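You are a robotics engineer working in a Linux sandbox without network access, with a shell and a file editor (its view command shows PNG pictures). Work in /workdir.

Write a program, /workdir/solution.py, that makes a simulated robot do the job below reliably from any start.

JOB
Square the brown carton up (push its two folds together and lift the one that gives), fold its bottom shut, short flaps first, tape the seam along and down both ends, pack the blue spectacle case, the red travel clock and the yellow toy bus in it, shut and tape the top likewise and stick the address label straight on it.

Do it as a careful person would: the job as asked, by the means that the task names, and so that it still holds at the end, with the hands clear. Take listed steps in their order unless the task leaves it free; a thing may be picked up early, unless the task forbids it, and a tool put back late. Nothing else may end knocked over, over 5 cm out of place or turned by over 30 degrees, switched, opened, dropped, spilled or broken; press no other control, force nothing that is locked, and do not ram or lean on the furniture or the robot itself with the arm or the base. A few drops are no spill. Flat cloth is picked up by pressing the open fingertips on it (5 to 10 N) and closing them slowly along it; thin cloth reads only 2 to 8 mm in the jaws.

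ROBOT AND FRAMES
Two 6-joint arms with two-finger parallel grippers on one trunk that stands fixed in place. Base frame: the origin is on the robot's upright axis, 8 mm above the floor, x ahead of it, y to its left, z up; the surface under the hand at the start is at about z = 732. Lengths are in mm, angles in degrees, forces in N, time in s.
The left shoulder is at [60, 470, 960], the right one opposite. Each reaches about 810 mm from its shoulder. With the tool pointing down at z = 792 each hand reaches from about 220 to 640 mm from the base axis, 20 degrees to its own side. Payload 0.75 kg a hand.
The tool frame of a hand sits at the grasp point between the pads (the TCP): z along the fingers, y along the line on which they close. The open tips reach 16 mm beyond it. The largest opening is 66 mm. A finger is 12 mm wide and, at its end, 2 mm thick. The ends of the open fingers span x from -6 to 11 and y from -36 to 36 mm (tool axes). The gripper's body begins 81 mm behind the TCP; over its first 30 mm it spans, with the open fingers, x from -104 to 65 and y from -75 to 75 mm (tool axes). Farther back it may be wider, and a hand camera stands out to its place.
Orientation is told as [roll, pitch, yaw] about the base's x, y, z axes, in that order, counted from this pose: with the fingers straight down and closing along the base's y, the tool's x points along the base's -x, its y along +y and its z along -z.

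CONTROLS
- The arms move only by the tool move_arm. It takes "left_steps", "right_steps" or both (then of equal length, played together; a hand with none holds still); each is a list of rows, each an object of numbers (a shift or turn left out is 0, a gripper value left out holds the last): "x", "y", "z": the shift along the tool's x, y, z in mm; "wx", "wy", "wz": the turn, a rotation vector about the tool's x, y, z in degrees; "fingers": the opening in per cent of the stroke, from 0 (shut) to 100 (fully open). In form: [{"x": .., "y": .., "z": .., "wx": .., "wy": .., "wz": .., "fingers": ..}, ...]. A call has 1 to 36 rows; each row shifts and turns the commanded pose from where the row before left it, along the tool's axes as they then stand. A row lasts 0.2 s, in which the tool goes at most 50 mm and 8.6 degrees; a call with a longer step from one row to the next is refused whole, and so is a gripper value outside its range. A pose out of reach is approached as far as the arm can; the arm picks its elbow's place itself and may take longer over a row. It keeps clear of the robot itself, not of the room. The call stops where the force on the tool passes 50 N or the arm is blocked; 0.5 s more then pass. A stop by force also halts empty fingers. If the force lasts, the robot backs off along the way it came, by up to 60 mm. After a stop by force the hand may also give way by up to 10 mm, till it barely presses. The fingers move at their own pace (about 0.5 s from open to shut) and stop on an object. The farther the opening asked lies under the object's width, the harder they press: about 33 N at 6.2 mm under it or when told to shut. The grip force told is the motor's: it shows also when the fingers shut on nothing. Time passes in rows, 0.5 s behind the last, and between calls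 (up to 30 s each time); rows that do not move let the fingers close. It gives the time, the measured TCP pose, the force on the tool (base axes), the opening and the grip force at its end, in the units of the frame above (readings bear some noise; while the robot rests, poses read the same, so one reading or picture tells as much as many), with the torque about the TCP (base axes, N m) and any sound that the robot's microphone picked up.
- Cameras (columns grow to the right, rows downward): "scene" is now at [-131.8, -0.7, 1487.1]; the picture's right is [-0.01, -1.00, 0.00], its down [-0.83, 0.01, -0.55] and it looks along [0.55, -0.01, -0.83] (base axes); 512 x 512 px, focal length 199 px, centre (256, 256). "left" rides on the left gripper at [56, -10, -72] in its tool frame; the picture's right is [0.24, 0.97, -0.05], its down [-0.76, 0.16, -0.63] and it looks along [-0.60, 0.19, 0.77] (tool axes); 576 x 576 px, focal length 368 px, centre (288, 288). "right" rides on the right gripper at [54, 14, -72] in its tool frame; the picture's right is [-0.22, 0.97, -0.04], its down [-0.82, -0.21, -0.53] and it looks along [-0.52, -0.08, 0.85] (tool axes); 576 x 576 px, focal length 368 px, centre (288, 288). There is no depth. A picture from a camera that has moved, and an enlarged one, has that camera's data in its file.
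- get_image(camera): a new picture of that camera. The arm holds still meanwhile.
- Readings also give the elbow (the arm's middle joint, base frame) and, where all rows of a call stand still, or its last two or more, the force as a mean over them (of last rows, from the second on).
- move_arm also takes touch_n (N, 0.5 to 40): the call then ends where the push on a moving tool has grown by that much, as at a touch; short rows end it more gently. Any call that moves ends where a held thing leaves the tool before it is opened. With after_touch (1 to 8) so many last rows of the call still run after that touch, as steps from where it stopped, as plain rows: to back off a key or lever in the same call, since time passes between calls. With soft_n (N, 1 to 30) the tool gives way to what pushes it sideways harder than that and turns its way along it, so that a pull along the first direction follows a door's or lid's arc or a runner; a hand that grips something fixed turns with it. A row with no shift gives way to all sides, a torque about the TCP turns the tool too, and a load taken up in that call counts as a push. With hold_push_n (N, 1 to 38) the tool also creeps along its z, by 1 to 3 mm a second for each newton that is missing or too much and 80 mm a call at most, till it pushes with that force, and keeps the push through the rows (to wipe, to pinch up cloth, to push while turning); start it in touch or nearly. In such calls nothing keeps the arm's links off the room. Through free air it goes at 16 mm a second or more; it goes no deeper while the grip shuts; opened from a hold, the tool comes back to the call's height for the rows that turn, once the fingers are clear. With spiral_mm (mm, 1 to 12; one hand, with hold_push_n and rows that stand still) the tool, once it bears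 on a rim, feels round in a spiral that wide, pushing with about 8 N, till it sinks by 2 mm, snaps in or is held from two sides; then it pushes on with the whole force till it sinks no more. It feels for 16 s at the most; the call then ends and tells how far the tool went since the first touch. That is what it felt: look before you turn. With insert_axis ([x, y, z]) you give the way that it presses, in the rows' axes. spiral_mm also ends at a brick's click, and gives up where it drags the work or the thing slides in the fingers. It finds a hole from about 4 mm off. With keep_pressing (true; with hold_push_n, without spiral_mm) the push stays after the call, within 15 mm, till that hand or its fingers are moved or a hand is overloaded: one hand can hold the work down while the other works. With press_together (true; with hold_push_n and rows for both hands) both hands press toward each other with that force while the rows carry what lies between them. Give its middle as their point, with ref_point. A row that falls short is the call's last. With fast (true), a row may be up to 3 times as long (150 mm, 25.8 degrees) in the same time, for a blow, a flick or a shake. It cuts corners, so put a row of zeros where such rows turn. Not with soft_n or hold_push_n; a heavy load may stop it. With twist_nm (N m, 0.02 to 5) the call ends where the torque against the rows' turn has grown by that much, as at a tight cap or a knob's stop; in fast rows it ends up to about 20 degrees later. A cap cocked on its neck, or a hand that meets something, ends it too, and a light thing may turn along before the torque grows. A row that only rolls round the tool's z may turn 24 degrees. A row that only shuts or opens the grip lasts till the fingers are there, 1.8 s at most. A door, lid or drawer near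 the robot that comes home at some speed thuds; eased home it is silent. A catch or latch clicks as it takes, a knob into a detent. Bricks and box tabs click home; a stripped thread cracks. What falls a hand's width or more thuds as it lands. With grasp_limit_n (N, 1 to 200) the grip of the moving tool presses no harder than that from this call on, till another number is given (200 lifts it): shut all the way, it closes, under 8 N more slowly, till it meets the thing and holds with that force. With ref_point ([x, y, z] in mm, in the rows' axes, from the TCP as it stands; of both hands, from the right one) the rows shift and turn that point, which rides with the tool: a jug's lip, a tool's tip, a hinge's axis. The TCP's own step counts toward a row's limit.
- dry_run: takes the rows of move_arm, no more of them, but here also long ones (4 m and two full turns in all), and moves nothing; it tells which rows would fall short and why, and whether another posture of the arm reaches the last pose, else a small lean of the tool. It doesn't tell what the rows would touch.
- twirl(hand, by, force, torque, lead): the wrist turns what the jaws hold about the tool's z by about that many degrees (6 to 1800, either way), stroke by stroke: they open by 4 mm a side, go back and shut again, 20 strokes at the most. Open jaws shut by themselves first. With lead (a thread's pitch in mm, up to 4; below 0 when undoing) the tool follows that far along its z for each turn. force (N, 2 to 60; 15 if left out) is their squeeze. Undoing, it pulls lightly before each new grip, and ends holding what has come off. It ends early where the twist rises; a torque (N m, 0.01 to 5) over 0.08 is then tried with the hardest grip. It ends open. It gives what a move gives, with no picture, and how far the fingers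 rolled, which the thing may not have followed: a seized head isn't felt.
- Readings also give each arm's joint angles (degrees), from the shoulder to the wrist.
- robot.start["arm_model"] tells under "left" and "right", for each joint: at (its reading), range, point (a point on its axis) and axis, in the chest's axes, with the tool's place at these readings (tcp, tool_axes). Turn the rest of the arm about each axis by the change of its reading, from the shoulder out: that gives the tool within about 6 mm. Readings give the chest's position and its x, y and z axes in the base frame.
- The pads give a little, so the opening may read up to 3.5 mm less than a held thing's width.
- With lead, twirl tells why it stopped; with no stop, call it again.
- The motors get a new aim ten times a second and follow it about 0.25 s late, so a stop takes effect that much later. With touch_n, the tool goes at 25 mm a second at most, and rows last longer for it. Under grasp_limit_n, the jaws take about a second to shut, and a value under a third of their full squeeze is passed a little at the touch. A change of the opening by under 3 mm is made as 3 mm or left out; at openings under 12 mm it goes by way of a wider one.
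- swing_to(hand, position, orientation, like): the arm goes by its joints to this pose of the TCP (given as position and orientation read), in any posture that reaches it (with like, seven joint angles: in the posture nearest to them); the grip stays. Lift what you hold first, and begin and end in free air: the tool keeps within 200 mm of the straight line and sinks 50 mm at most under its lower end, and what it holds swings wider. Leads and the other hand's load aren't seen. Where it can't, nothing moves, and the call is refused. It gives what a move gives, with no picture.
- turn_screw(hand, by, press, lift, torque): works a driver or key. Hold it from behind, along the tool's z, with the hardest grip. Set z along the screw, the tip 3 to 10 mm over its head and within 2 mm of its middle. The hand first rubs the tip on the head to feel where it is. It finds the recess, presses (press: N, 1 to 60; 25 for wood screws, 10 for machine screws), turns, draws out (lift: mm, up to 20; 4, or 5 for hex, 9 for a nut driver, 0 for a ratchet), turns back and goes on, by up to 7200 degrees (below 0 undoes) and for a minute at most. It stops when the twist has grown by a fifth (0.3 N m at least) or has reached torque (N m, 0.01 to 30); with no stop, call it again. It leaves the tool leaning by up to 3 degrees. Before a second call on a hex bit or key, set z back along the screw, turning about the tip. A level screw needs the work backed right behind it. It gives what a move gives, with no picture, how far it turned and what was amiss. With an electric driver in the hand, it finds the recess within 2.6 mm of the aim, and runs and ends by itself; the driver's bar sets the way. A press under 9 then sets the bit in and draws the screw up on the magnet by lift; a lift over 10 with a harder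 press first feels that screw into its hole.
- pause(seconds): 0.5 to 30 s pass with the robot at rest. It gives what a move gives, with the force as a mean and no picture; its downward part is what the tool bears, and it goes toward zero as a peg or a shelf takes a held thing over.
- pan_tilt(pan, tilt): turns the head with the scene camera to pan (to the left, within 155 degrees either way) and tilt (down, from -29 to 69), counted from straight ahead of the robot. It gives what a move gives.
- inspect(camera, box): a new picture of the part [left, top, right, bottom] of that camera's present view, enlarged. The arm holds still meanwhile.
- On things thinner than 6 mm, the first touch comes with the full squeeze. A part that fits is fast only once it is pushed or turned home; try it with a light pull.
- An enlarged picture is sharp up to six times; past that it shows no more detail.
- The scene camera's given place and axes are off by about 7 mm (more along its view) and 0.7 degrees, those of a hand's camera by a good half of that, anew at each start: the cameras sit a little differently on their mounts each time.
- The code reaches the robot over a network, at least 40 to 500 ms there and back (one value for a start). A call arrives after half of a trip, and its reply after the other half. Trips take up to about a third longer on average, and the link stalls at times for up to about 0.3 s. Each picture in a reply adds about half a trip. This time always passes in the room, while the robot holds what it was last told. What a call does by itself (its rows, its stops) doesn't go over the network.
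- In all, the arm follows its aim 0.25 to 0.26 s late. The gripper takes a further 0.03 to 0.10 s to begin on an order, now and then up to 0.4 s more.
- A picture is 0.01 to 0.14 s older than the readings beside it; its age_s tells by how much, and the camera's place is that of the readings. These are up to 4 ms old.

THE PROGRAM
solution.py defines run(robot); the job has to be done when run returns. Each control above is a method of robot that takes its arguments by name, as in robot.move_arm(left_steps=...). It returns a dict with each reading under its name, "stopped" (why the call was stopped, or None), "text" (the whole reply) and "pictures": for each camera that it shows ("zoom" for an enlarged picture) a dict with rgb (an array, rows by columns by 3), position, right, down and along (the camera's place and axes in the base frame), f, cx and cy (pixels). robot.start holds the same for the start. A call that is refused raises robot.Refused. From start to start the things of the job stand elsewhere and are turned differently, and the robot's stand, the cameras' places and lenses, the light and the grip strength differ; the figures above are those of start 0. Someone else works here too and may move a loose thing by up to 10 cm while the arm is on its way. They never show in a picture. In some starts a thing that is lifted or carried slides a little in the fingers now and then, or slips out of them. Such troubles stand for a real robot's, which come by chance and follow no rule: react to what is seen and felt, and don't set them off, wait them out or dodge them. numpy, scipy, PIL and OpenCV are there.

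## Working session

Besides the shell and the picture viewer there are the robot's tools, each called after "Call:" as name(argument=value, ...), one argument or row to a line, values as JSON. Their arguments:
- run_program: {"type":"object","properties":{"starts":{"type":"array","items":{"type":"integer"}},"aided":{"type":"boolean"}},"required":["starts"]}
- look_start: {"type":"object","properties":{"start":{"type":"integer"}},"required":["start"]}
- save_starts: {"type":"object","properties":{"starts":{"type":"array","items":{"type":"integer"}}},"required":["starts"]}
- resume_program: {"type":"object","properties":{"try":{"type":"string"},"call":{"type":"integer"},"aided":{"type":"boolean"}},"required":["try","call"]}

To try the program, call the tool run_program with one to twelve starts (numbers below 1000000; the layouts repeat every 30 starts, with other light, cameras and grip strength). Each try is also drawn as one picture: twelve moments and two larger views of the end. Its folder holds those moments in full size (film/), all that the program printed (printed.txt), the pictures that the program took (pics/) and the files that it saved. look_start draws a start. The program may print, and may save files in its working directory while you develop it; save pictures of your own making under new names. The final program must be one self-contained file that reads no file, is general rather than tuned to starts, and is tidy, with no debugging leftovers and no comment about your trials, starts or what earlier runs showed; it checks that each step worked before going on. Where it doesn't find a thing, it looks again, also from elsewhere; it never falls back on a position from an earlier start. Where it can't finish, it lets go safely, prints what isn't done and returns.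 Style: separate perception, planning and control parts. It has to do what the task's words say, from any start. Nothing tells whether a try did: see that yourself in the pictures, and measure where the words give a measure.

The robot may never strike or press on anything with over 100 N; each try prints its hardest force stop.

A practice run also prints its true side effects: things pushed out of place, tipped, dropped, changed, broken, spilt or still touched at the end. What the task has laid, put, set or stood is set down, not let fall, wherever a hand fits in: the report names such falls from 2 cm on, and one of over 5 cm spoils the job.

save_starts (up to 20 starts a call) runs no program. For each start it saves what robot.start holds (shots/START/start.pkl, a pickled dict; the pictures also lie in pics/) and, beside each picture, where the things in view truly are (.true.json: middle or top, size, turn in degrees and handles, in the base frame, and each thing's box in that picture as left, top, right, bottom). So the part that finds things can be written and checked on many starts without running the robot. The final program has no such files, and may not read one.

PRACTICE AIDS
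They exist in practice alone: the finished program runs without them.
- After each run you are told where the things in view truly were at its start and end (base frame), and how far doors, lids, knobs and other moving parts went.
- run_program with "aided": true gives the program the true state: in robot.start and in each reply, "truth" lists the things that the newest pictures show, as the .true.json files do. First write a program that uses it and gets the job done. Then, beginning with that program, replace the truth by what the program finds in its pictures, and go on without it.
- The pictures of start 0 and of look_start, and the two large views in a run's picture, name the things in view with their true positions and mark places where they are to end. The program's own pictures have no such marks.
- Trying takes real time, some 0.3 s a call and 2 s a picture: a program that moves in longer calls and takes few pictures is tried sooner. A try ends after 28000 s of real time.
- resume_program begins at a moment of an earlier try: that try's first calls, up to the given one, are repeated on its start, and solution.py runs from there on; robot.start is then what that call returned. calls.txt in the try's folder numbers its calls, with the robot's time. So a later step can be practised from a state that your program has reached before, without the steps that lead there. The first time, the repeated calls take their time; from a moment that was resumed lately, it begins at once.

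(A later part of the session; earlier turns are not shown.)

```bash
cd /workdir && ls dev runs && cat dev/base.py
```

```text
dev:
base.py
e1.py
e2.py
e3.py
fake.py
kin0.py
lib0.py
mont.py

runs:
003_start10
004_start10
005_start10
006_start10
007_start0
008_start2
009_start2
010_start2
011_start2
012_start2
013_start2
014_start2
015_start10
import numpy as np, json, pickle
from PIL import Image
from scipy.spatial.transform import Rotation as Rot

DOWN = np.diag([-1.0, 1.0, -1.0])
def R_from_rpy(rpy): return Rot.from_euler('xyz', rpy, degrees=True).as_matrix() @ DOWN
def rpy_from_R(R): return Rot.from_matrix(R @ DOWN.T).as_euler('xyz', degrees=True)
def unit(v):
    v = np.asarray(v, float); return v / np.linalg.norm(v)
def rot(axis, deg): return Rot.from_rotvec(unit(axis) * np.radians(deg)).as_matrix()
def frame(z, y=None, x=None):
    z = unit(z)
    if y is not None:
        x = unit(np.cross(y, z))
    else:
        x = unit(np.asarray(x, float) - np.dot(x, z) * z)
    return np.column_stack([x, np.cross(z, x), z])
def project(p, P):
    d = np.asarray(P, float) - p['position']
    z = d @ p['along']
    return np.stack([p['cx'] + p['f'] * (d @ p['right']) / z, p['cy'] + p['f'] * (d @ p['down']) / z], -1)
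def truth(r):
    t = r.get('truth') or []
    return {x['name']: x for x in (t['things'] if isinstance(t, dict) else t)}
def sv(r, n):
    for k, p in r['pictures'].items():
        Image.fromarray(p['rgb']).save(f'{n}.png')
        pickle.dump(p, open(f'{n}.pkl', 'wb'))
        return p
def zoom(robot, pic, P, half_mm, name, cam='scene'):
    c = project(pic, P); h = half_mm * pic['f'] / ((np.asarray(P) - pic['position']) @ pic['along'])
    n = pic['rgb'].shape[0]
    box = [int(max(0, c[0]-h)), int(max(0, c[1]-h)), int(min(n, c[0]+h)), int(min(n, c[1]+h))]
    r = robot.inspect(camera=cam, box=box)
    p = sv(r, name); print(name, box, p['rgb'].shape, p['f'], p['cx'], p['cy'], p['along'])
    return r
def back(p,uv,P0,n=(0,0,1)):
    uv=np.asarray(uv,float); n=np.asarray(n,float)
    if np.isscalar(P0): P0=np.array([0,0,P0])
    d=p['along']+(uv[...,:1]-p['cx'])/p['f']*p['right']+(uv[...,1:]-p['cy'])/p['f']*p['down']
    return p['position']+d*(((P0-p['position'])@n)/(d@n))[...,None]
SIDE = {'left': 1.0, 'right': -1.0}
UPPER, FORE, HAND, CRANK = 305.9, 300.0, 199.7, 11.31
LIMITS = np.array([[-175, 175], [-104, 70], [2, 178], [-175, 175], [-105, 126], [-175, 175]], float)
def Rx(a): c, s = np.cos(np.radians(a)), np.sin(np.radians(a)); return np.array([[1, 0, 0], [0, c, -s], [0, s, c]])
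def Ry(a): c, s = np.cos(np.radians(a)), np.sin(np.radians(a)); return np.array([[c, 0, s], [0, 1, 0], [-s, 0, c]])
def Rz(a): c, s = np.cos(np.radians(a)), np.sin(np.radians(a)); return np.array([[c, -s, 0], [s, c, 0], [0, 0, 1]])
def shoulder(h): return np.array([60.0, 470.0 * SIDE[h], 960.0])
def fk(h, q, full=False):
    s = -SIDE[h]
    R1 = Rz(s * q[0])
    el = shoulder(h) + R1 @ Ry(q[1] + CRANK)[:, 2] * UPPER
    R3 = R1 @ Ry(q[1] + q[2])
    wr = el + R3[:, 2] * FORE
    R = R3 @ Rz(s * q[3]) @ Ry(q[4]) @ Rz(s * q[5])
    p = wr + R[:, 2] * HAND
    return (p, R, el, wr) if full else (p, R)
def ik_all(h, p, R):
    s = -SIDE[h]
    w = np.asarray(p) - R[:, 2] * HAND - shoulder(h)
    d = np.linalg.norm(w)
    if d >= UPPER + FORE or d < 60: return []
    a1 = np.degrees(np.arctan2(w[1], w[0]))
    lean = np.degrees(np.arctan2(np.hypot(w[0], w[1]), w[2]))
    up = lean - np.degrees(np.arccos((UPPER**2 + d*d - FORE**2) / (2*UPPER*d)))
    fo = lean + np.degrees(np.arccos((FORE**2 + d*d - UPPER**2) / (2*FORE*d)))
    M = (Rz(a1) @ Ry(fo)).T @ R
    out = []
    for sg in (1, -1):
        b = sg * np.degrees(np.arccos(np.clip(M[2, 2], -1, 1)))
        a = np.degrees(np.arctan2(sg*M[1, 2], sg*M[0, 2]))
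        c = np.degrees(np.arctan2(sg*M[2, 1], -sg*M[2, 0]))
        out.append(np.array([s*a1, up - CRANK, fo - up + CRANK, s*a, b, s*c]))
    return out
def margin(q): return float(np.min(np.minimum(q - LIMITS[:, 0], LIMITS[:, 1] - q)))
def ik(h, p, R, near=None):
    c = [q for q in ik_all(h, p, R) if margin(q) > 0]
    if not c: return None
    return c[0] if near is None else min(c, key=lambda q: np.abs(q - near).sum())
def six(q7): return np.array(q7, float)[[0, 1, 3, 4, 5, 6]]
def seven(q): return [float(v) for v in (q[0], q[1], 0, q[2], q[3], q[4], q[5])]
def rotvec(R): return Rot.from_matrix(R).as_rotvec(degrees=True)
def from_rotvec(v): return Rot.from_rotvec(v, degrees=True).as_matrix()
def f1(v): return np.round(np.asarray(v, float), 1).tolist()

class Bot:
    def __init__(s, robot):
        s.robot = robot; s.r = robot.start; s.T = truth(robot.start)
        s.cmd = {h: s.meas(h) for h in SIDE}
        s.n = 0
    def take(s, r):
        if 'left_position' in r: s.r = r
        s.T.update(truth(r)); return r
    def meas(s, h): return np.array(s.r[h + '_position']), R_from_rpy(s.r[h + '_orientation'])
    def q(s, h): return six(s.r[h + '_joint angles'])
    def force(s, h): return np.array(s.r[h + '_force'])
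    def swing(s, h, p, R, near=None):
        q = ik(h, p, R, near)
        kw = {} if q is None else {'like': seven(q)}
        r = s.take(s.robot.swing_to(hand=h, position=[float(v) for v in p], orientation=[float(v) for v in rpy_from_R(R)], **kw))
        s.cmd[h] = (np.array(p, float), R)
        if r['stopped']: print('SWING STOPPED', r['stopped'])
        return r
    def move(s, left=None, right=None, step=30, turn=7, hold=0, **kw):
        """waypoints: (p, R, fingers) any may be None; both lists same length"""
        W = {h: (w if isinstance(w, list) else [w]) for h, w in (('left', left), ('right', right)) if w is not None}
        rows = {h: [] for h in W}; poses = {h: [] for h in W}
        cur = {h: s.cmd[h] for h in W}
        for i in range(max(len(w) for w in W.values())):
            tg = {}; n = 1
            for h in W:
                w = W[h][min(i, len(W[h]) - 1)]; w = tuple(w) + (None,) * (3 - len(w))
                p = cur[h][0] if w[0] is None else np.array(w[0], float); R = cur[h][1] if w[1] is None else w[1]
                rv = rotvec(cur[h][1].T @ R); tg[h] = (p, rv, w[2])
                n = max(n, int(np.ceil(max(np.linalg.norm(p - cur[h][0]) / step, np.linalg.norm(rv) / turn) - 1e-6)))
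            for h in W:
                p0, R0 = cur[h]; p, rv, g = tg[h]
                for k in range(1, n + 1):
                    pk, Rk = p0 + (p - p0) * k / n, R0 @ from_rotvec(rv * k / n)
                    d = cur[h][1].T @ (pk - cur[h][0]); row = dict(zip(('x', 'y', 'z', 'wx', 'wy', 'wz'), map(float, [*d, *(rv / n)])))
                    if g is not None: row['fingers'] = float(np.clip(g / 0.66, 0, 100))
                    rows[h].append(row); cur[h] = (pk, Rk); poses[h].append(cur[h])
        for h in W:
            rows[h] += [{'x': 0.0}] * hold; poses[h] += [cur[h]] * hold
        N = len(next(iter(rows.values())))
        for a in range(0, N, 36):
            before = {h: (s.cmd[h][0] - s.meas(h)[0], s.cmd[h][1] @ s.meas(h)[1].T) for h in W}
            r = s.take(s.robot.move_arm(**{h + '_steps': rows[h][a:a + 36] for h in W}, **kw))
            extra = [l for l in r['text'].split('\n') if not any(l.startswith(x) for x in ('clock', 'left_', 'right_', 'chest', 'head', 'left joints', 'right joints', 'stops so far', 'stopped in'))]
            if extra or r['stopped']: print('   >>', (r['stopped'] or '')[:60], extra)
            if r['stopped']:
                if 'measured one' in r['stopped']:
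                    for h in SIDE: s.cmd[h] = s.meas(h)
                else:
                    import re
                    k = a + int(re.search(r'row (\d+)', r['stopped']).group(1)) - 1
                    for h in W:
                        A = s.cmd[h] if k == a else poses[h][k - 1]; B = poses[h][k]; d = B[0] - A[0]
                        t = (s.meas(h)[0] - A[0]) @ d / max(d @ d, 1e-9)
                        s.cmd[h] = (A[0] + t * d, B[1])
                return r
            for h in W: s.cmd[h] = poses[h][min(a + 35, N - 1)]
        return r
    def go(s, h, p=None, R=None, g=None, **kw): return s.move(**{h: (p, R, g)}, **kw)
    def by(s, h, d, **kw): return s.go(h, s.cmd[h][0] + np.array(d, float), **kw)
    def grip(s, h, g, **kw): return s.go(h, g=g, hold=1, **kw)
    def settle(s, h, p, R, n=2):
        for _ in range(n):
            mp, mR = s.meas(h)
            s.go(h, s.cmd[h][0] + np.asarray(p) - mp, R @ mR.T @ s.cmd[h][1])
    def press(s, h, F, d=(0,0,-1), most=60, k=1.5):
        d = unit(d); gone = 0
        while gone < most:
            f = -s.force(h) @ d
            if f > F - 1: break
            st = float(np.clip((F - f) / k, 2, 10)); gone += st
            s.by(h, d * st, hold=2)
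        print('press', h, gone, f1(s.force(h)), f1(s.meas(h)[0]))
    def st(s, h, tag=''):
        mp, mR = s.meas(h)
        print(f"{tag:10s} t={s.r['clock']} {h[0]} p={f1(mp)} lag={f1(mp - s.cmd[h][0])} rlag={f1(rotvec(mR @ s.cmd[h][1].T))} F={s.r[h+'_force']} w={s.r[h+'_gripper_width']}/{s.r[h+'_gripper_force']} q={np.round(s.q(h)).astype(int).tolist()}")
    def snap(s, cam, name):
        r = s.take(s.robot.get_image(camera=cam)); p = sv(r, name)
        if cam == 'scene': s.scene = p
        else: pickle.dump({**p, 'r': {k: v for k, v in s.r.items() if k not in ('pictures',)}}, open(f'{name}.pkl', 'wb'))
        return p
    def zoom(s, P, half, name):
        pic = s.scene
        c = project(pic, P); hh = half * pic['f'] / ((np.asarray(P) - pic['position']) @ pic['along'])
        box = [int(max(0, c[0]-hh)), int(max(0, c[1]-hh)), int(min(512, c[0]+hh)), int(min(512, c[1]+hh))]
        return sv(s.take(s.robot.inspect(camera='scene', box=box)), name)
up=np.array([0,0,1.])
def cs(a): return np.cos(np.radians(a))
def sn(a): return np.sin(np.radians(a))
def tcp(tip,R): return tip-16*R[:,2]
def short(n): return ''.join(w[0] for w in n.split()[2:])
def cart(b):
    c=b.T['brown carton']
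    return f"{ {short(n):t['now'] for n,t in b.T.items() if 'now' in t and abs(t['now'])>0.5 and short(n) not in ('lw','rw')} } {c['centre']} {c['yaw']} {c['tilt']}"
```

```bash
cd /workdir && cat dev/e1.py && cat dev/e3.py && cat dev/fake.py && cat dev/mont.py
```

```text
up=np.array([0,0,1.])
def cs(a): return np.cos(np.radians(a))
def sn(a): return np.sin(np.radians(a))
def tcp(tip,R): return tip-16*R[:,2]
def run(robot):
    b=Bot(robot)
    b.snap('scene','s0')
    T=b.T; c=T['brown carton']; z0=c['foot_top_z'][0]
    ex=Rz(c['yaw'])[:,0]; ey=Rz(c['yaw'])[:,1]
    O=np.array([*c['centre'][:2],z0])-105*ex   # left fold
    def state(tag):
        b.snap('left',tag+'r'); b.zoom(O+150*ex+[0,0,50],250,tag)
        print(tag,{n[13:]:t['now'] for n,t in b.T.items() if 'now' in t and 'wall' in n},b.T['brown carton']['centre'],b.T['brown carton']['yaw'],b.T['brown carton']['tilt'],'D',f1(np.linalg.norm(b.meas('left')[0]-b.meas('right')[0])),*[(f1(b.meas(h)[0]-b.cmd[h][0]),f1(b.force(h))) for h in SIDE])
    RL=frame(-up*cs(40)+ex*sn(40),x=-ex)
    RR=frame(-up*cs(22)-ex*sn(22),x=ex)
    L=O-15*ex; Rr=O+368*ex
    b.swing('right',tcp(Rr+120*up,RR),RR); b.swing('left',tcp(L+120*up,RL),RL); 
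    b.move(left=(tcp(L+25*up,RL),RL,50),right=(tcp(Rr+25*up,RR),RR,50))
    b.settle('left',tcp(L+25*up,RL),RL,1); b.settle('right',tcp(Rr+25*up,RR),RR,1)
    b.by('left',[0,0,-40],touch_n=4); b.by('right',[0,0,-40],touch_n=4)
    state('a1')
    b.move(left=(b.cmd['left'][0]+18*ex,),right=(b.cmd['right'][0]-28*ex,),step=4)
    C=b.cmd['right'][0]+16*RR[:,2]-345*ex   # commanded pivot
    def at(phi,D,lean):
        R=frame(-up*cs(lean)-ex*sn(lean),x=ex)
        return (tcp(C+D*(ex*cs(phi)+up*sn(phi)),R),R)
    b.move(right=[at(a,345-a/9,22-a*0.4) for a in range(3,46,3)],step=20)
    state('a2')
    D=340
    for k in range(9):
        D-=7
        r=b.move(right=at(45,D,4),step=4,hold=2); state(f'b{k}')
        if b.T['brown carton left wall']['now']>10 or r['stopped']: break
    def par(th,lean):
        v=np.array([210+140*cs(th),140*sn(th)]); return at(np.degrees(np.arctan2(v[1],v[0]))+1,np.linalg.norm(v),lean)
    if not r['stopped']:
        for k,A in enumerate([[(70,10)],[(90,22)],[(105,22)],[(90,22),(70,22),(50,22)]]):
            b.move(right=[par(*a) for a in A],step=10,hold=2); state(f'c{k}')
def run(robot):
    b=Bot(robot)
    b.snap('scene','s0')
    g=b.T['red tape gun']; z0=g['foot_top_z'][0]; G=Rz(g['yaw']); gx,gy=G[:,0],G[:,1]
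    H=np.array(g['handles'][0])+40*gx   # x=100 in gun frame
    R=frame(-up,x=-gx)
    b.swing('left',[350,450,1100],DOWN)
    b.swing('right',H+120*up,R); b.go('right',H+60*up,R,48); b.settle('right',H+60*up,R); b.snap('right','r0')
    b.by('right',-66*up,step=15); b.grip('right',0); b.st('right','grip'); b.snap('right','r1')
    b.by('right',200*up,step=25); b.st('right','lift'); b.snap('right','r2')
    M=Ry(-46)@G.T@R; roller=np.array([193,-31,6.])
    def pose(P,pitch):
        # travel -x; pitch>0: handle leans in travel direction
        Gn=Rz(-60)@Ry(-pitch)@np.column_stack([[0,0,-1],[1,0,0],[0,-1,0]])
        return (np.array(P)-Gn@roller,Gn@M)
    def state(tag,P):
        b.snap('right',tag+'r'); b.zoom(np.array(P)+[0,0,30],110,tag); g=b.T['red tape gun']; mp,mR=b.meas('right')
        print(tag,f1(mp+mR@M.T@roller),'F',f1(b.force('right')),b.r['right_torque'],b.r['right_gripper_width'],'c',f1(M@mR.T@(g['centre']-mp)),[(n,t['centre'],t['size']) for n,t in b.T.items() if 'tape' in n and 'gun' not in n])
    Y=-600; tv=Rz(-60)@[-1,0,0]
    b.by('right',50*up); b.move(right=pose([620,Y,z0+70],0)); b.settle('right',*pose([620,Y,z0+40],0)); state('a0',[620,Y,z0])
    b.press('right',b.force('right')[2]+8); state('a1',[620,Y,z0])
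    for k in range(3):
        b.by('right',40*tv,step=8,hold=2); state(f'b{k}',[580,Y+50,z0])
    p,R=b.cmd['right']; P=p+R@M.T@roller
    b.move(right=[pose(P,a) for a in range(5,41,5)],hold=2); state('c0',P)
    P=P+10*tv+40*up
    b.move(right=pose(P,40),step=8,hold=2); state('c1',P)
    b.move(right=[pose(P,a) for a in range(45,61,5)],hold=2); state('c2',P)
    P=P+20*tv
    b.move(right=pose(P,60),step=8,hold=2); state('c3',P)
    P=P+[0,0,60]
    b.move(right=pose(P,60),step=8,hold=2); state('c4',P)
"""Offline reach check of solution.py: python3 dev/fake.py '<python expr of truth overrides>' start"""
import sys, runpy, os, copy
sys.path.insert(0,'/workdir/dev')
from base import *
class Fake:
    class Refused(Exception): pass
    def __init__(s,st,over):
        s.start=pickle.load(open(f'/workdir/shots/{st}/start.pkl','rb')); T={}
        for c in ['scene','left','right']:
            for t in json.load(open(f'/workdir/shots/{st}/pics/000_{c}.true.json'))['things']: T[t['name']]=t
        for k,v in over.items(): T.setdefault(k,{'name':k}).update(v)
        s.start['truth']=list(T.values()); s.n=0
        s.qq={h:six(s.start[h+'_joint angles']) for h in SIDE}; s.p={h:fk(h,s.qq[h]) for h in SIDE}
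    def rep(s,cam=None):
        s.n+=1; r=dict(s.start); r['pictures']={cam:s.start['pictures'][cam]} if cam else {}
        for h in SIDE:
            r[h+'_position']=list(s.p[h][0]); r[h+'_orientation']=list(rpy_from_R(s.p[h][1])); r[h+'_joint angles']=seven(s.qq[h])
        return r
    def put(s,h,p,R,near,jump):
        q=ik(h,p,R,near); s.p[h]=(np.array(p),R)
        import traceback
        ln=[f.lineno for f in traceback.extract_stack() if f.name=='run'][-1]
        if q is None: print('!! unreachable',s.n,'line',ln,h,f1(p),[np.round(x).tolist() for x in ik_all(h,p,R)],file=sys.stderr)
        else:
            if jump and np.abs(q-s.qq[h]).max()>35: print('!! jump',s.n,'line',ln,h,np.round(s.qq[h]),np.round(q),file=sys.stderr)
            s.qq[h]=q
    def swing_to(s,hand,position,orientation,like=None):
        s.put(hand,position,R_from_rpy(orientation),six(like) if like else s.qq[hand],False); return s.rep()
    def move_arm(s,**k):
        for h in SIDE:
            for r in k.get(h+'_steps',[]):
                p,R=s.p[h]; s.put(h,p+R@[r.get(a,0) for a in 'xyz'],R@from_rotvec([r.get('w'+a,0) for a in 'xyz']),s.qq[h],True)
        return s.rep()
    def get_image(s,camera): return s.rep(camera)
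    def inspect(s,camera,box): return s.rep(camera)
    def pause(s,seconds): return s.rep()
os.makedirs('/workdir/tmp/fake',exist_ok=True); os.chdir('/workdir/tmp/fake')
sys.stdout=open(os.devnull,'w')
runpy.run_path('/workdir/solution.py')['run'](Fake(int(sys.argv[1]),eval(sys.argv[2]) if len(sys.argv)>2 else {}))
import sys, os
from PIL import Image, ImageDraw
def mont(files, out, cols=3, size=512):
    ims=[]
    for f in files:
        im=Image.open(f).convert('RGB'); w,h=im.size; s=size/max(w,h)
        im=im.resize((int(w*s),int(h*s)),Image.LANCZOS)
        d=ImageDraw.Draw(im); t=os.path.basename(os.path.dirname(f))[-9:]+'/'+os.path.basename(f)[:-4]
        d.rectangle([0,0,6*len(t)+4,12],fill=(0,0,0)); d.text((2,0),t,fill=(255,255,0)); ims.append(im)
    rows=(len(ims)+cols-1)//cols
    hh=max(i.size[1] for i in ims)
    W=Image.new('RGB',(cols*size,rows*hh))
    for i,im in enumerate(ims): W.paste(im,((i%cols)*size,(i//cols)*hh))
    W.save(out)
if __name__=='__main__':
    mont(sys.argv[3:], '/workdir/tmp/m.png', int(sys.argv[1]), int(sys.argv[2]))
```

View /workdir/start0/pics/000_scene.png

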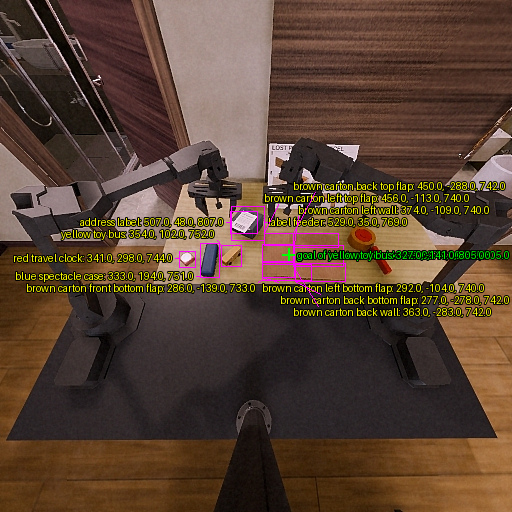

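```bash
cd /workdir && ls runs/003_start10 runs/004_start10 runs/015_start10 runs/011_start2 runs/014_start2 tmp | head -150; cat shots/10/pics/000_scene.true.json | head -c 3500
```

```text
runs/003_start10:
a_scene.png
calls.txt
film
film.png
pics
printed.txt
solution.py

runs/004_start10:
a.pkl
a.png
c0.pkl
c0.png
c1.pkl
c1.png
calls.txt
cart.pkl
cart.png
f0.pkl
f0.png
f1.pkl
f1.png
f2.pkl
f2.png
feed.pkl
feed.png
film
film.png
g0.pkl
g0.png
g1.pkl
g1.png
g2.pkl
g2.png
g3.pkl
g3.png
g5.pkl
g5.png
gun.pkl
gun.png
leaf.pkl
leaf.png
leaf1.pkl
leaf1.png
leaf2.pkl
leaf2.png
pics
printed.txt
solution.py

runs/011_start2:
b0a.pkl
b0a.png
b0ar.pkl
b0ar.png
b0b.pkl
b0b.png
b0br.pkl
b0br.png
b0c.pkl
b0c.png
b0cr.pkl
b0cr.png
b1a.pkl
b1a.png
b1ar.pkl
b1ar.png
b1b.pkl
b1b.png
b1br.pkl
b1br.png
b1c.pkl
b1c.png
b1cr.pkl
b1cr.png
b2a.pkl
b2a.png
b2ar.pkl
b2ar.png
b2b.pkl
b2b.png
b2br.pkl
b2br.png
b2c.pkl
b2c.png
b2cr.pkl
b2cr.png
c0.pkl
c0.png
c0r.pkl
c0r.png
calls.txt
film
film.png
l0.pkl
l0.png
pics
printed.txt
s0.pkl
s0.png
solution.py

runs/014_start2:
a.pkl
a.png
a0.pkl
a0.png
a0b.pkl
a0b.png
a0br.pkl
a0br.png
a0r.pkl
a0r.png
a1.pkl
a1.png
a1b.pkl
a1b.png
a1br.pkl
a1br.png
a1r.pkl
a1r.png
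a2.pkl
a2.png
a2b.pkl
a2b.png
a2br.pkl
a2br.png
a2r.pkl
a2r.png
a3.pkl
a3.png
a3b.pkl
a3b.png
a3br.pkl
a3br.png
a3r.pkl
a3r.png
a4.pkl
a4.png
a4b.pkl
a4b.png
a4br.pkl
a4br.png
a4r.pkl
a4r.png
a5.pkl
a5.png
a5b.pkl
a5b.png
{"time_s": 0.0, "things": [{"name": "brown carton", "centre": [402.0, -170.0, 748.0], "size": [210.0, 101.0, 4.0], "yaw": -109.0, "tilt": 0, "foot_top_z": [746.0, 749.0]}, {"name": "blue spectacle case", "centre": [388.0, 142.0, 763.0], "size": [156.0, 56.0, 33.0], "yaw": 30.0, "tilt": 0, "foot_top_z": [746.0, 779.0], "box": [209, 223, 237, 258]}, {"name": "brown carton inside", "top": [359.0, -156.0, 819.0], "size": [198.0, 128.0], "yaw": -109.0}, {"name": "red travel clock", "centre": [526.0, 250.0, 760.0], "size": [54.0, 54.0, 27.0], "yaw": 143.0, "tilt": 0, "foot_top_z": [746.0, 773.0], "box": [191, 205, 209, 222]}, {"name": "yellow toy bus", "centre": [367.0, 28.0, 766.0], "size": [99.0, 42.0, 40.0], "yaw": 27.0, "tilt": 0, "foot_top_z": [746.0, 785.0], "box": [242, 231, 261, 257]}, {"name": "address label", "centre": [551.0, 71.0, 821.0], "size": [76.0, 114.0, 0.0], "yaw": -95.0, "tilt": 0, "foot_top_z": [820.0, 822.0], "box": [230, 188, 253, 210]}, {"name": "brown carton left wall", "centre": [413.0, -137.0, 754.0], "moves": "turns", "axis": [-0.95, 0.32, 0.0], "pivot": [390.0, -203.0, 755.0], "now": 2.0, "shut_open": [90.0, 0.0], "box": [273, 224, 313, 251]}, {"name": "brown carton left bottom flap", "centre": [335.0, -110.0, 754.0], "handles": [[302.0, -123.0, 755.0]], "moves": "turns", "axis": [-0.32, -0.95, 0.03], "pivot": [369.0, -122.0, 754.0], "now": 0.0, "shut_open": [90.0, 0.0], "box": [268, 242, 307, 266]}, {"name": "brown carton front bottom flap", "centre": [320.0, -142.0, 748.0], "handles": [[305.0, -102.0, 748.0]], "moves": "turns",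 "axis": [0.32, 0.95, 0.0], "pivot": [354.0, -154.0, 748.0], "now": 0.0, "shut_open": [90.0, 0.0], "box": [268, 253, 321, 274]}, {"name": "brown carton back wall", "centre": [357.0, -303.0, 756.0], "moves": "turns", "axis": [-0.95, 0.32, 0.0], "pivot": [323.0, -402.0, 754.0], "now": 178.0, "shut_open": [90.0, 0.0], "box": [308, 231, 368, 268]}, {"name": "brown carton back bottom flap", "centre": [275.0, -275.0, 756.0], "handles": [[238.0, -298.0, 756.0]], "moves": "turns", "axis": [-0.32, -0.95, 0.0], "pivot": [309.0, -286.0, 756.0], "now": 0.0, "shut_open": [90.0, 0.0], "box": [305, 252, 364, 283]}, {"name": "brown carton left top flap", "centre": [491.0, -163.0, 754.0], "handles": [[517.0, -172.0, 754.0]], "moves": "turns", "axis": [0.32, 0.95, -0.03], "pivot": [457.0, -152.0, 754.0], "now": 0.0, "shut_open": [90.0, 0.0], "box": [281, 212, 316, 232]}, {"name": "brown carton front top flap", "centre": [483.0, -198.0, 748.0], "handles": [[509.0, -207.0, 748.0]], "moves": "turns", "axis": [-0.32, -0.95, 0.0], "pivot": [450.0, -186.0, 748.0], "now": 0.0, "shut_open": [90.0, 0.0]}, {"name": "brown carton back top flap", "centre": [438.0, -330.0, 756.0], "handles": [[464.0, -339.0, 756.0]], "moves": "turns", "axis": [0.32, 0.95, 0.0], "pivot": [405.0, -319.0, 756.0], "now": 0.0, "shut_open": [90.0, 0.0], "box": [314, 219, 368, 246]}, {"name": "label feeder", "centre": [577.0, 68.0, 783.0], "size": [120.0, 118.0, 75.0], "yaw": -95.0, "tilt": 0, "foot_top_z": [746.0, 821.0], "box": [226, 184, 259, 217]}, {"name": "red tape gun", "centre": [456.0, -530.0, 775.0], "size": [307.0, 125.0, 58.0], "yaw": -2.0, "tilt": 0, "foot_top_z": [746.0, 804.0], "handles": [[362.0, -544.0, 775.0]], "box": [371, 194, 413, 261]}]}
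```

```bash
cd /workdir && python3 dev/mont.py 3 512 runs/004_start10/leaf.png runs/004_start10/leaf1.png runs/004_start10/leaf2.png runs/004_start10/gun.png runs/004_start10/g2.png runs/004_start10/feed.png
```

```text
(no output)
```

View /workdir/tmp/m.png

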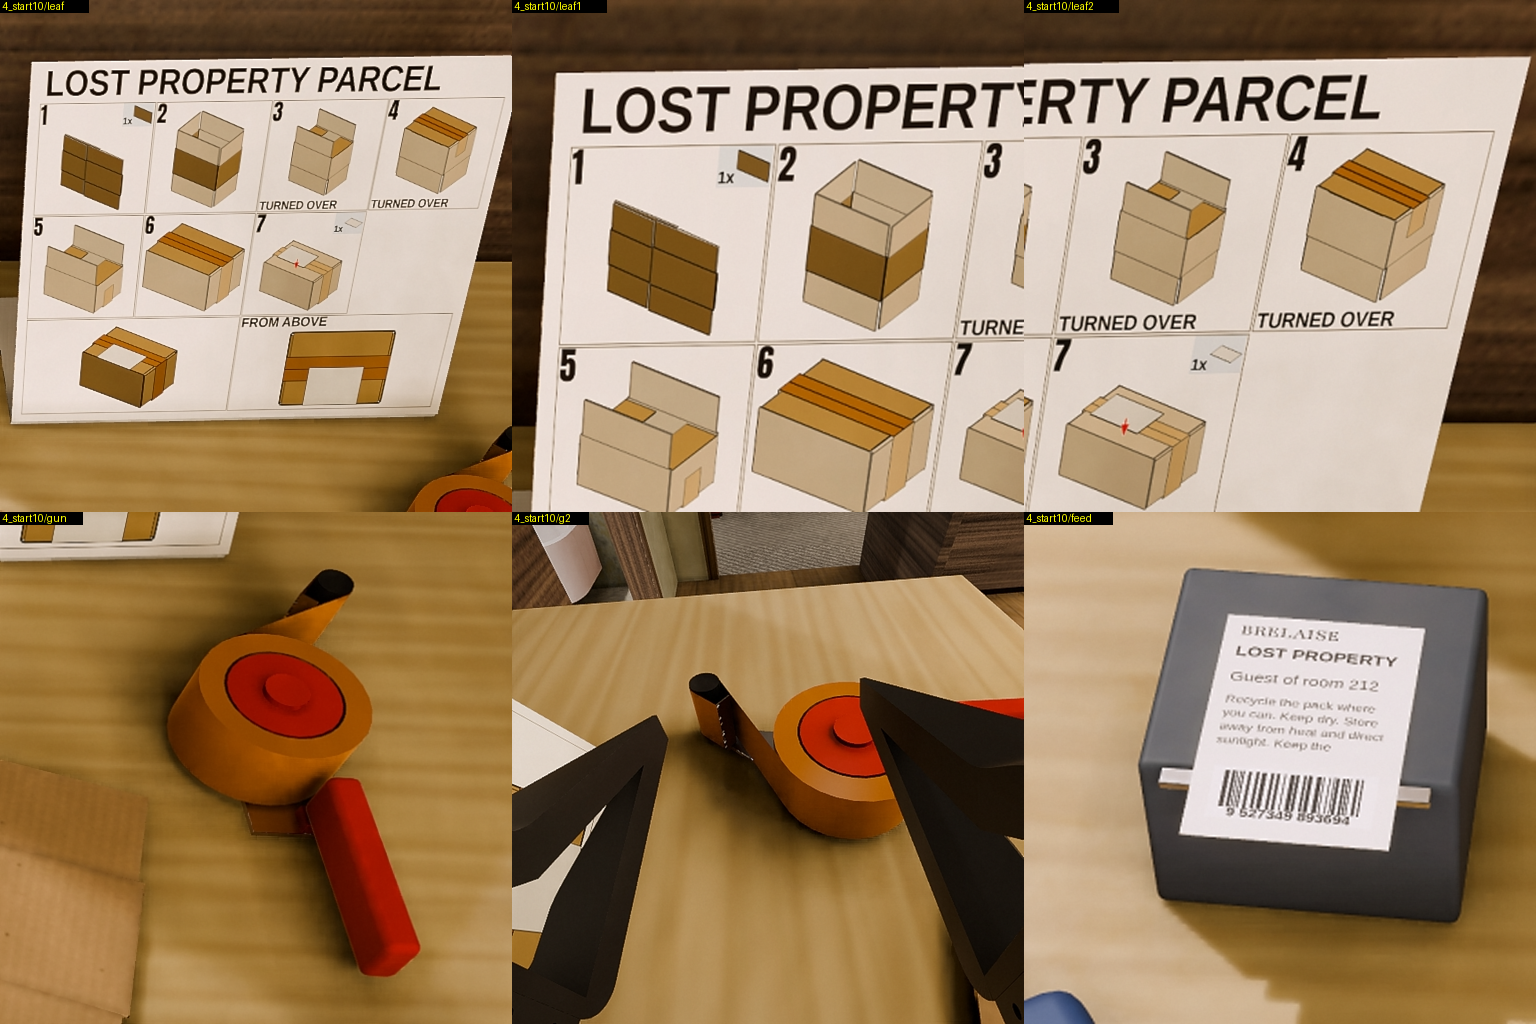

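```bash
cd /workdir && ls runs/015_start10 runs/015_start10/film; cat runs/015_start10/printed.txt | head -30; python3 dev/mont.py 3 512 runs/004_start10/g0.png runs/004_start10/g1.png runs/004_start10/g3.png runs/004_start10/g5.png runs/015_start10/film.png
```

```text
runs/015_start10:
a0.pkl
a0.png
a0r.pkl
a0r.png
a1.pkl
a1.png
a1r.pkl
a1r.png
b0.pkl
b0.png
b0r.pkl
b0r.png
b1.pkl
b1.png
b1r.pkl
b1r.png
b2.pkl
b2.png
b2r.pkl
b2r.png
c0.pkl
c0.png
c0r.pkl
c0r.png
c1.pkl
c1.png
c1r.pkl
c1r.png
c2.pkl
c2.png
c2r.pkl
c2r.png
c3.pkl
c3.png
c3r.pkl
c3r.png
c4.pkl
c4.png
c4r.pkl
c4r.png
calls.txt
film
film.png
pics
printed.txt
r0.pkl
r0.png
r1.pkl
r1.png
r2.pkl
r2.png
s0.pkl
s0.png
solution.py

runs/015_start10/film:
00_0s.png
01_0s.png
02_6s.png
03_12s.png
04_19s.png
05_25s.png
06_31s.png
07_37s.png
08_42s.png
09_49s.png
10_57s.png
11_57s.png
grip       t=9.7 r p=[404.9, -545.7, 770.3] lag=[0.1, -0.7, -2.0] rlag=[0.1, 0.6, -0.0] F=[-0.1, 0.2, 3.7] w=22.5/33.5 q=[-12, 24, 120, 0, 36, -10]
lift       t=12.2 r p=[398.6, -544.3, 953.3] lag=[-6.2, 0.7, -19.0] rlag=[0.6, 3.2, -0.1] F=[-0.1, -0.3, -5.4] w=21.8/33.3 q=[-12, 3, 107, 0, 72, -10]
   >>  ['right hand out of reach, approached as far as the arm can: row 24 (row 24: joint 4 at its end (1 is at the shoulder); short by 3.0 mm and 4.0 degrees)']
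   >>  ['right hand out of reach, approached as far as the arm can: row 1 (row 1: joint 4 at its end (1 is at the shoulder); short by 24.0 mm and 5.0 degrees)']
   >>  ['right hand out of reach, approached as far as the arm can: row 1 (row 1: joint 4 at its end (1 is at the shoulder); short by 22.0 mm and 5.0 degrees)']
a0 [533.3, -547.6, 838.7] F [-0.4, 0.0, -2.7] [0.14, 0.19, 0.0] 21.8 c [43.8, 21.5, -38.2] []
press right 60.33333333333333 [0.8, -0.9, -2.8] [536.0, -582.6, 975.0]
a1 [538.2, -527.0, 787.5] F [0.8, -0.9, -2.8] [0.18, 0.21, 0.04] 21.8 c [43.9, 22.7, -38.1] []
b0 [552.5, -497.6, 793.8] F [-2.3, 0.1, -4.1] [0.07, 0.13, -0.03] 21.8 c [43.9, 23.2, -38.4] []
b1 [574.7, -466.7, 806.5] F [-2.0, -1.0, -4.2] [0.08, 0.1, -0.04] 21.8 c [44.9, 23.6, -38.6] []
b2 [595.4, -437.9, 818.8] F [-3.6, -0.2, -3.4] [0.05, 0.16, 0.04] 21.8 c [45.2, 25.0, -38.1] []
c0 [598.8, -436.9, 819.7] F [-3.1, -1.6, -3.0] [0.18, 0.12, 0.0] 21.8 c [54.2, 22.8, -37.3] []
c1 [601.0, -439.3, 841.7] F [0.1, 0.0, -6.2] [0.23, 0.01, -0.02] 21.8 c [55.4, 22.2, -38.3] []
c2 [605.2, -445.3, 858.2] F [-3.9, -1.4, -2.5] [0.29, 0.01, 0.04] 21.8 c [58.4, 19.7, -38.1] []
c3 [616.5, -432.4, 864.8] F [-4.5, -1.6, -3.8] [0.2, 0.07, -0.05] 21.8 c [58.6, 18.8, -37.4] []
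c4 [613.3, -446.2, 900.8] F [0.0, 0.0, -6.0] [0.27, -0.02, -0.04] 21.8 c [59.2, 17.9, -38.1] []
```

View /workdir/tmp/m.png

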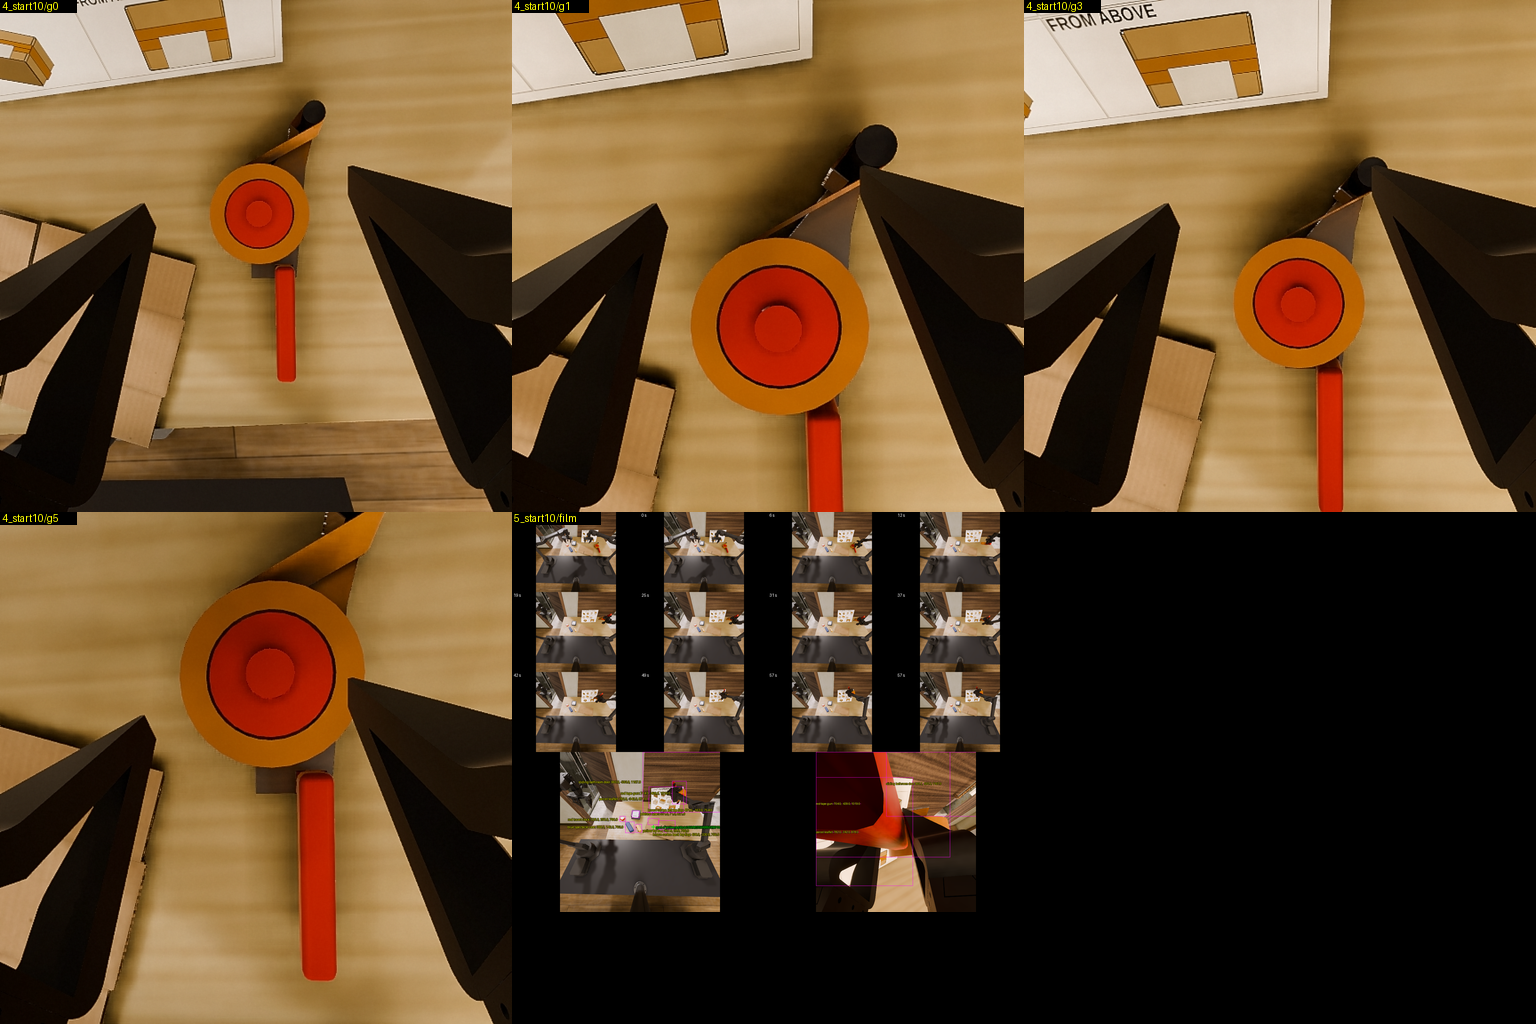

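```bash
cd /workdir && cat > dev/e3.py <<'EOF'
def run(robot):
    b=Bot(robot)
    b.snap('scene','s0')
    g=b.T['red tape gun']; z0=g['foot_top_z'][0]; G=Rz(g['yaw']); gx,gy=G[:,0],G[:,1]
    H=np.array(g['handles'][0])+40*gx   # x=100 in gun frame
    R=frame(-up,x=-gx)
    RL=frame([0,-1,-1],y=[1,0,0]); 
    if RL[2,0]>0: RL=RL@Rz(180)
    L=np.array([420,-100,z0+11.])
    b.swing('right',H+120*up,R)
    b.swing('left',tcp(L+100*up,RL),RL); b.go('left',tcp(L+25*up,RL),RL,60); b.settle('left',tcp(L+25*up,RL),RL); b.press('left',10)
    b.go('right',H+60*up,R,48); b.settle('right',H+60*up,R)
    b.by('right',-62*up,step=15); b.grip('right',0); b.st('right','grip')
    b.by('right',250*up,step=25); b.st('right','lift'); b.snap('right','r2')
    M=Ry(-46)@G.T@R; roller=np.array([193,-31,2.])
    def pose(P,pitch):
        # travel -x; pitch>0: handle leans in travel direction
        Gn=Ry(-pitch)@np.column_stack([[0,0,-1],[1,0,0],[0,-1,0]])
        return (np.array(P)-Gn@roller,Gn@M)
    def state(tag):
        b.snap('left',tag+'l'); g=b.T['red tape gun']; mp,mR=b.meas('right')
        print(tag,f1(mp+mR@M.T@roller),'F',f1(b.force('right')),f1(b.force('left')),b.r['right_gripper_width'],'c',np.round(M@mR.T@(g['centre']-mp)),[(n,t['centre'],t['size']) for n,t in b.T.items() if 'tape' in n and 'gun' not in n])
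    Y=-190; tv=np.array([-1,0,0])
    b.swing('right',*pose([490,Y,z0+120],0)); b.move(right=pose([490,Y,z0+70],0)); b.settle('right',*pose([490,Y,z0+50],0)); state('a0')
    b.press('right',b.force('right')[2]+8); state('a1')
    for k in range(3):
        b.by('right',35*tv,step=8,hold=2); state(f'b{k}')
    p,R=b.cmd['right']; P=p+R@M.T@roller
    b.move(right=pose(P+60*up,0),step=8,hold=2); state('c0')
    b.zoom(P,150,'c0')
    b.move(right=pose(P+140*up,0),step=8,hold=2); state('c1')
    b.zoom(P,150,'c1')
EOF
cat dev/base.py dev/e3.py > solution.py && python3 dev/fake.py 10
```

```text
(no output)
```

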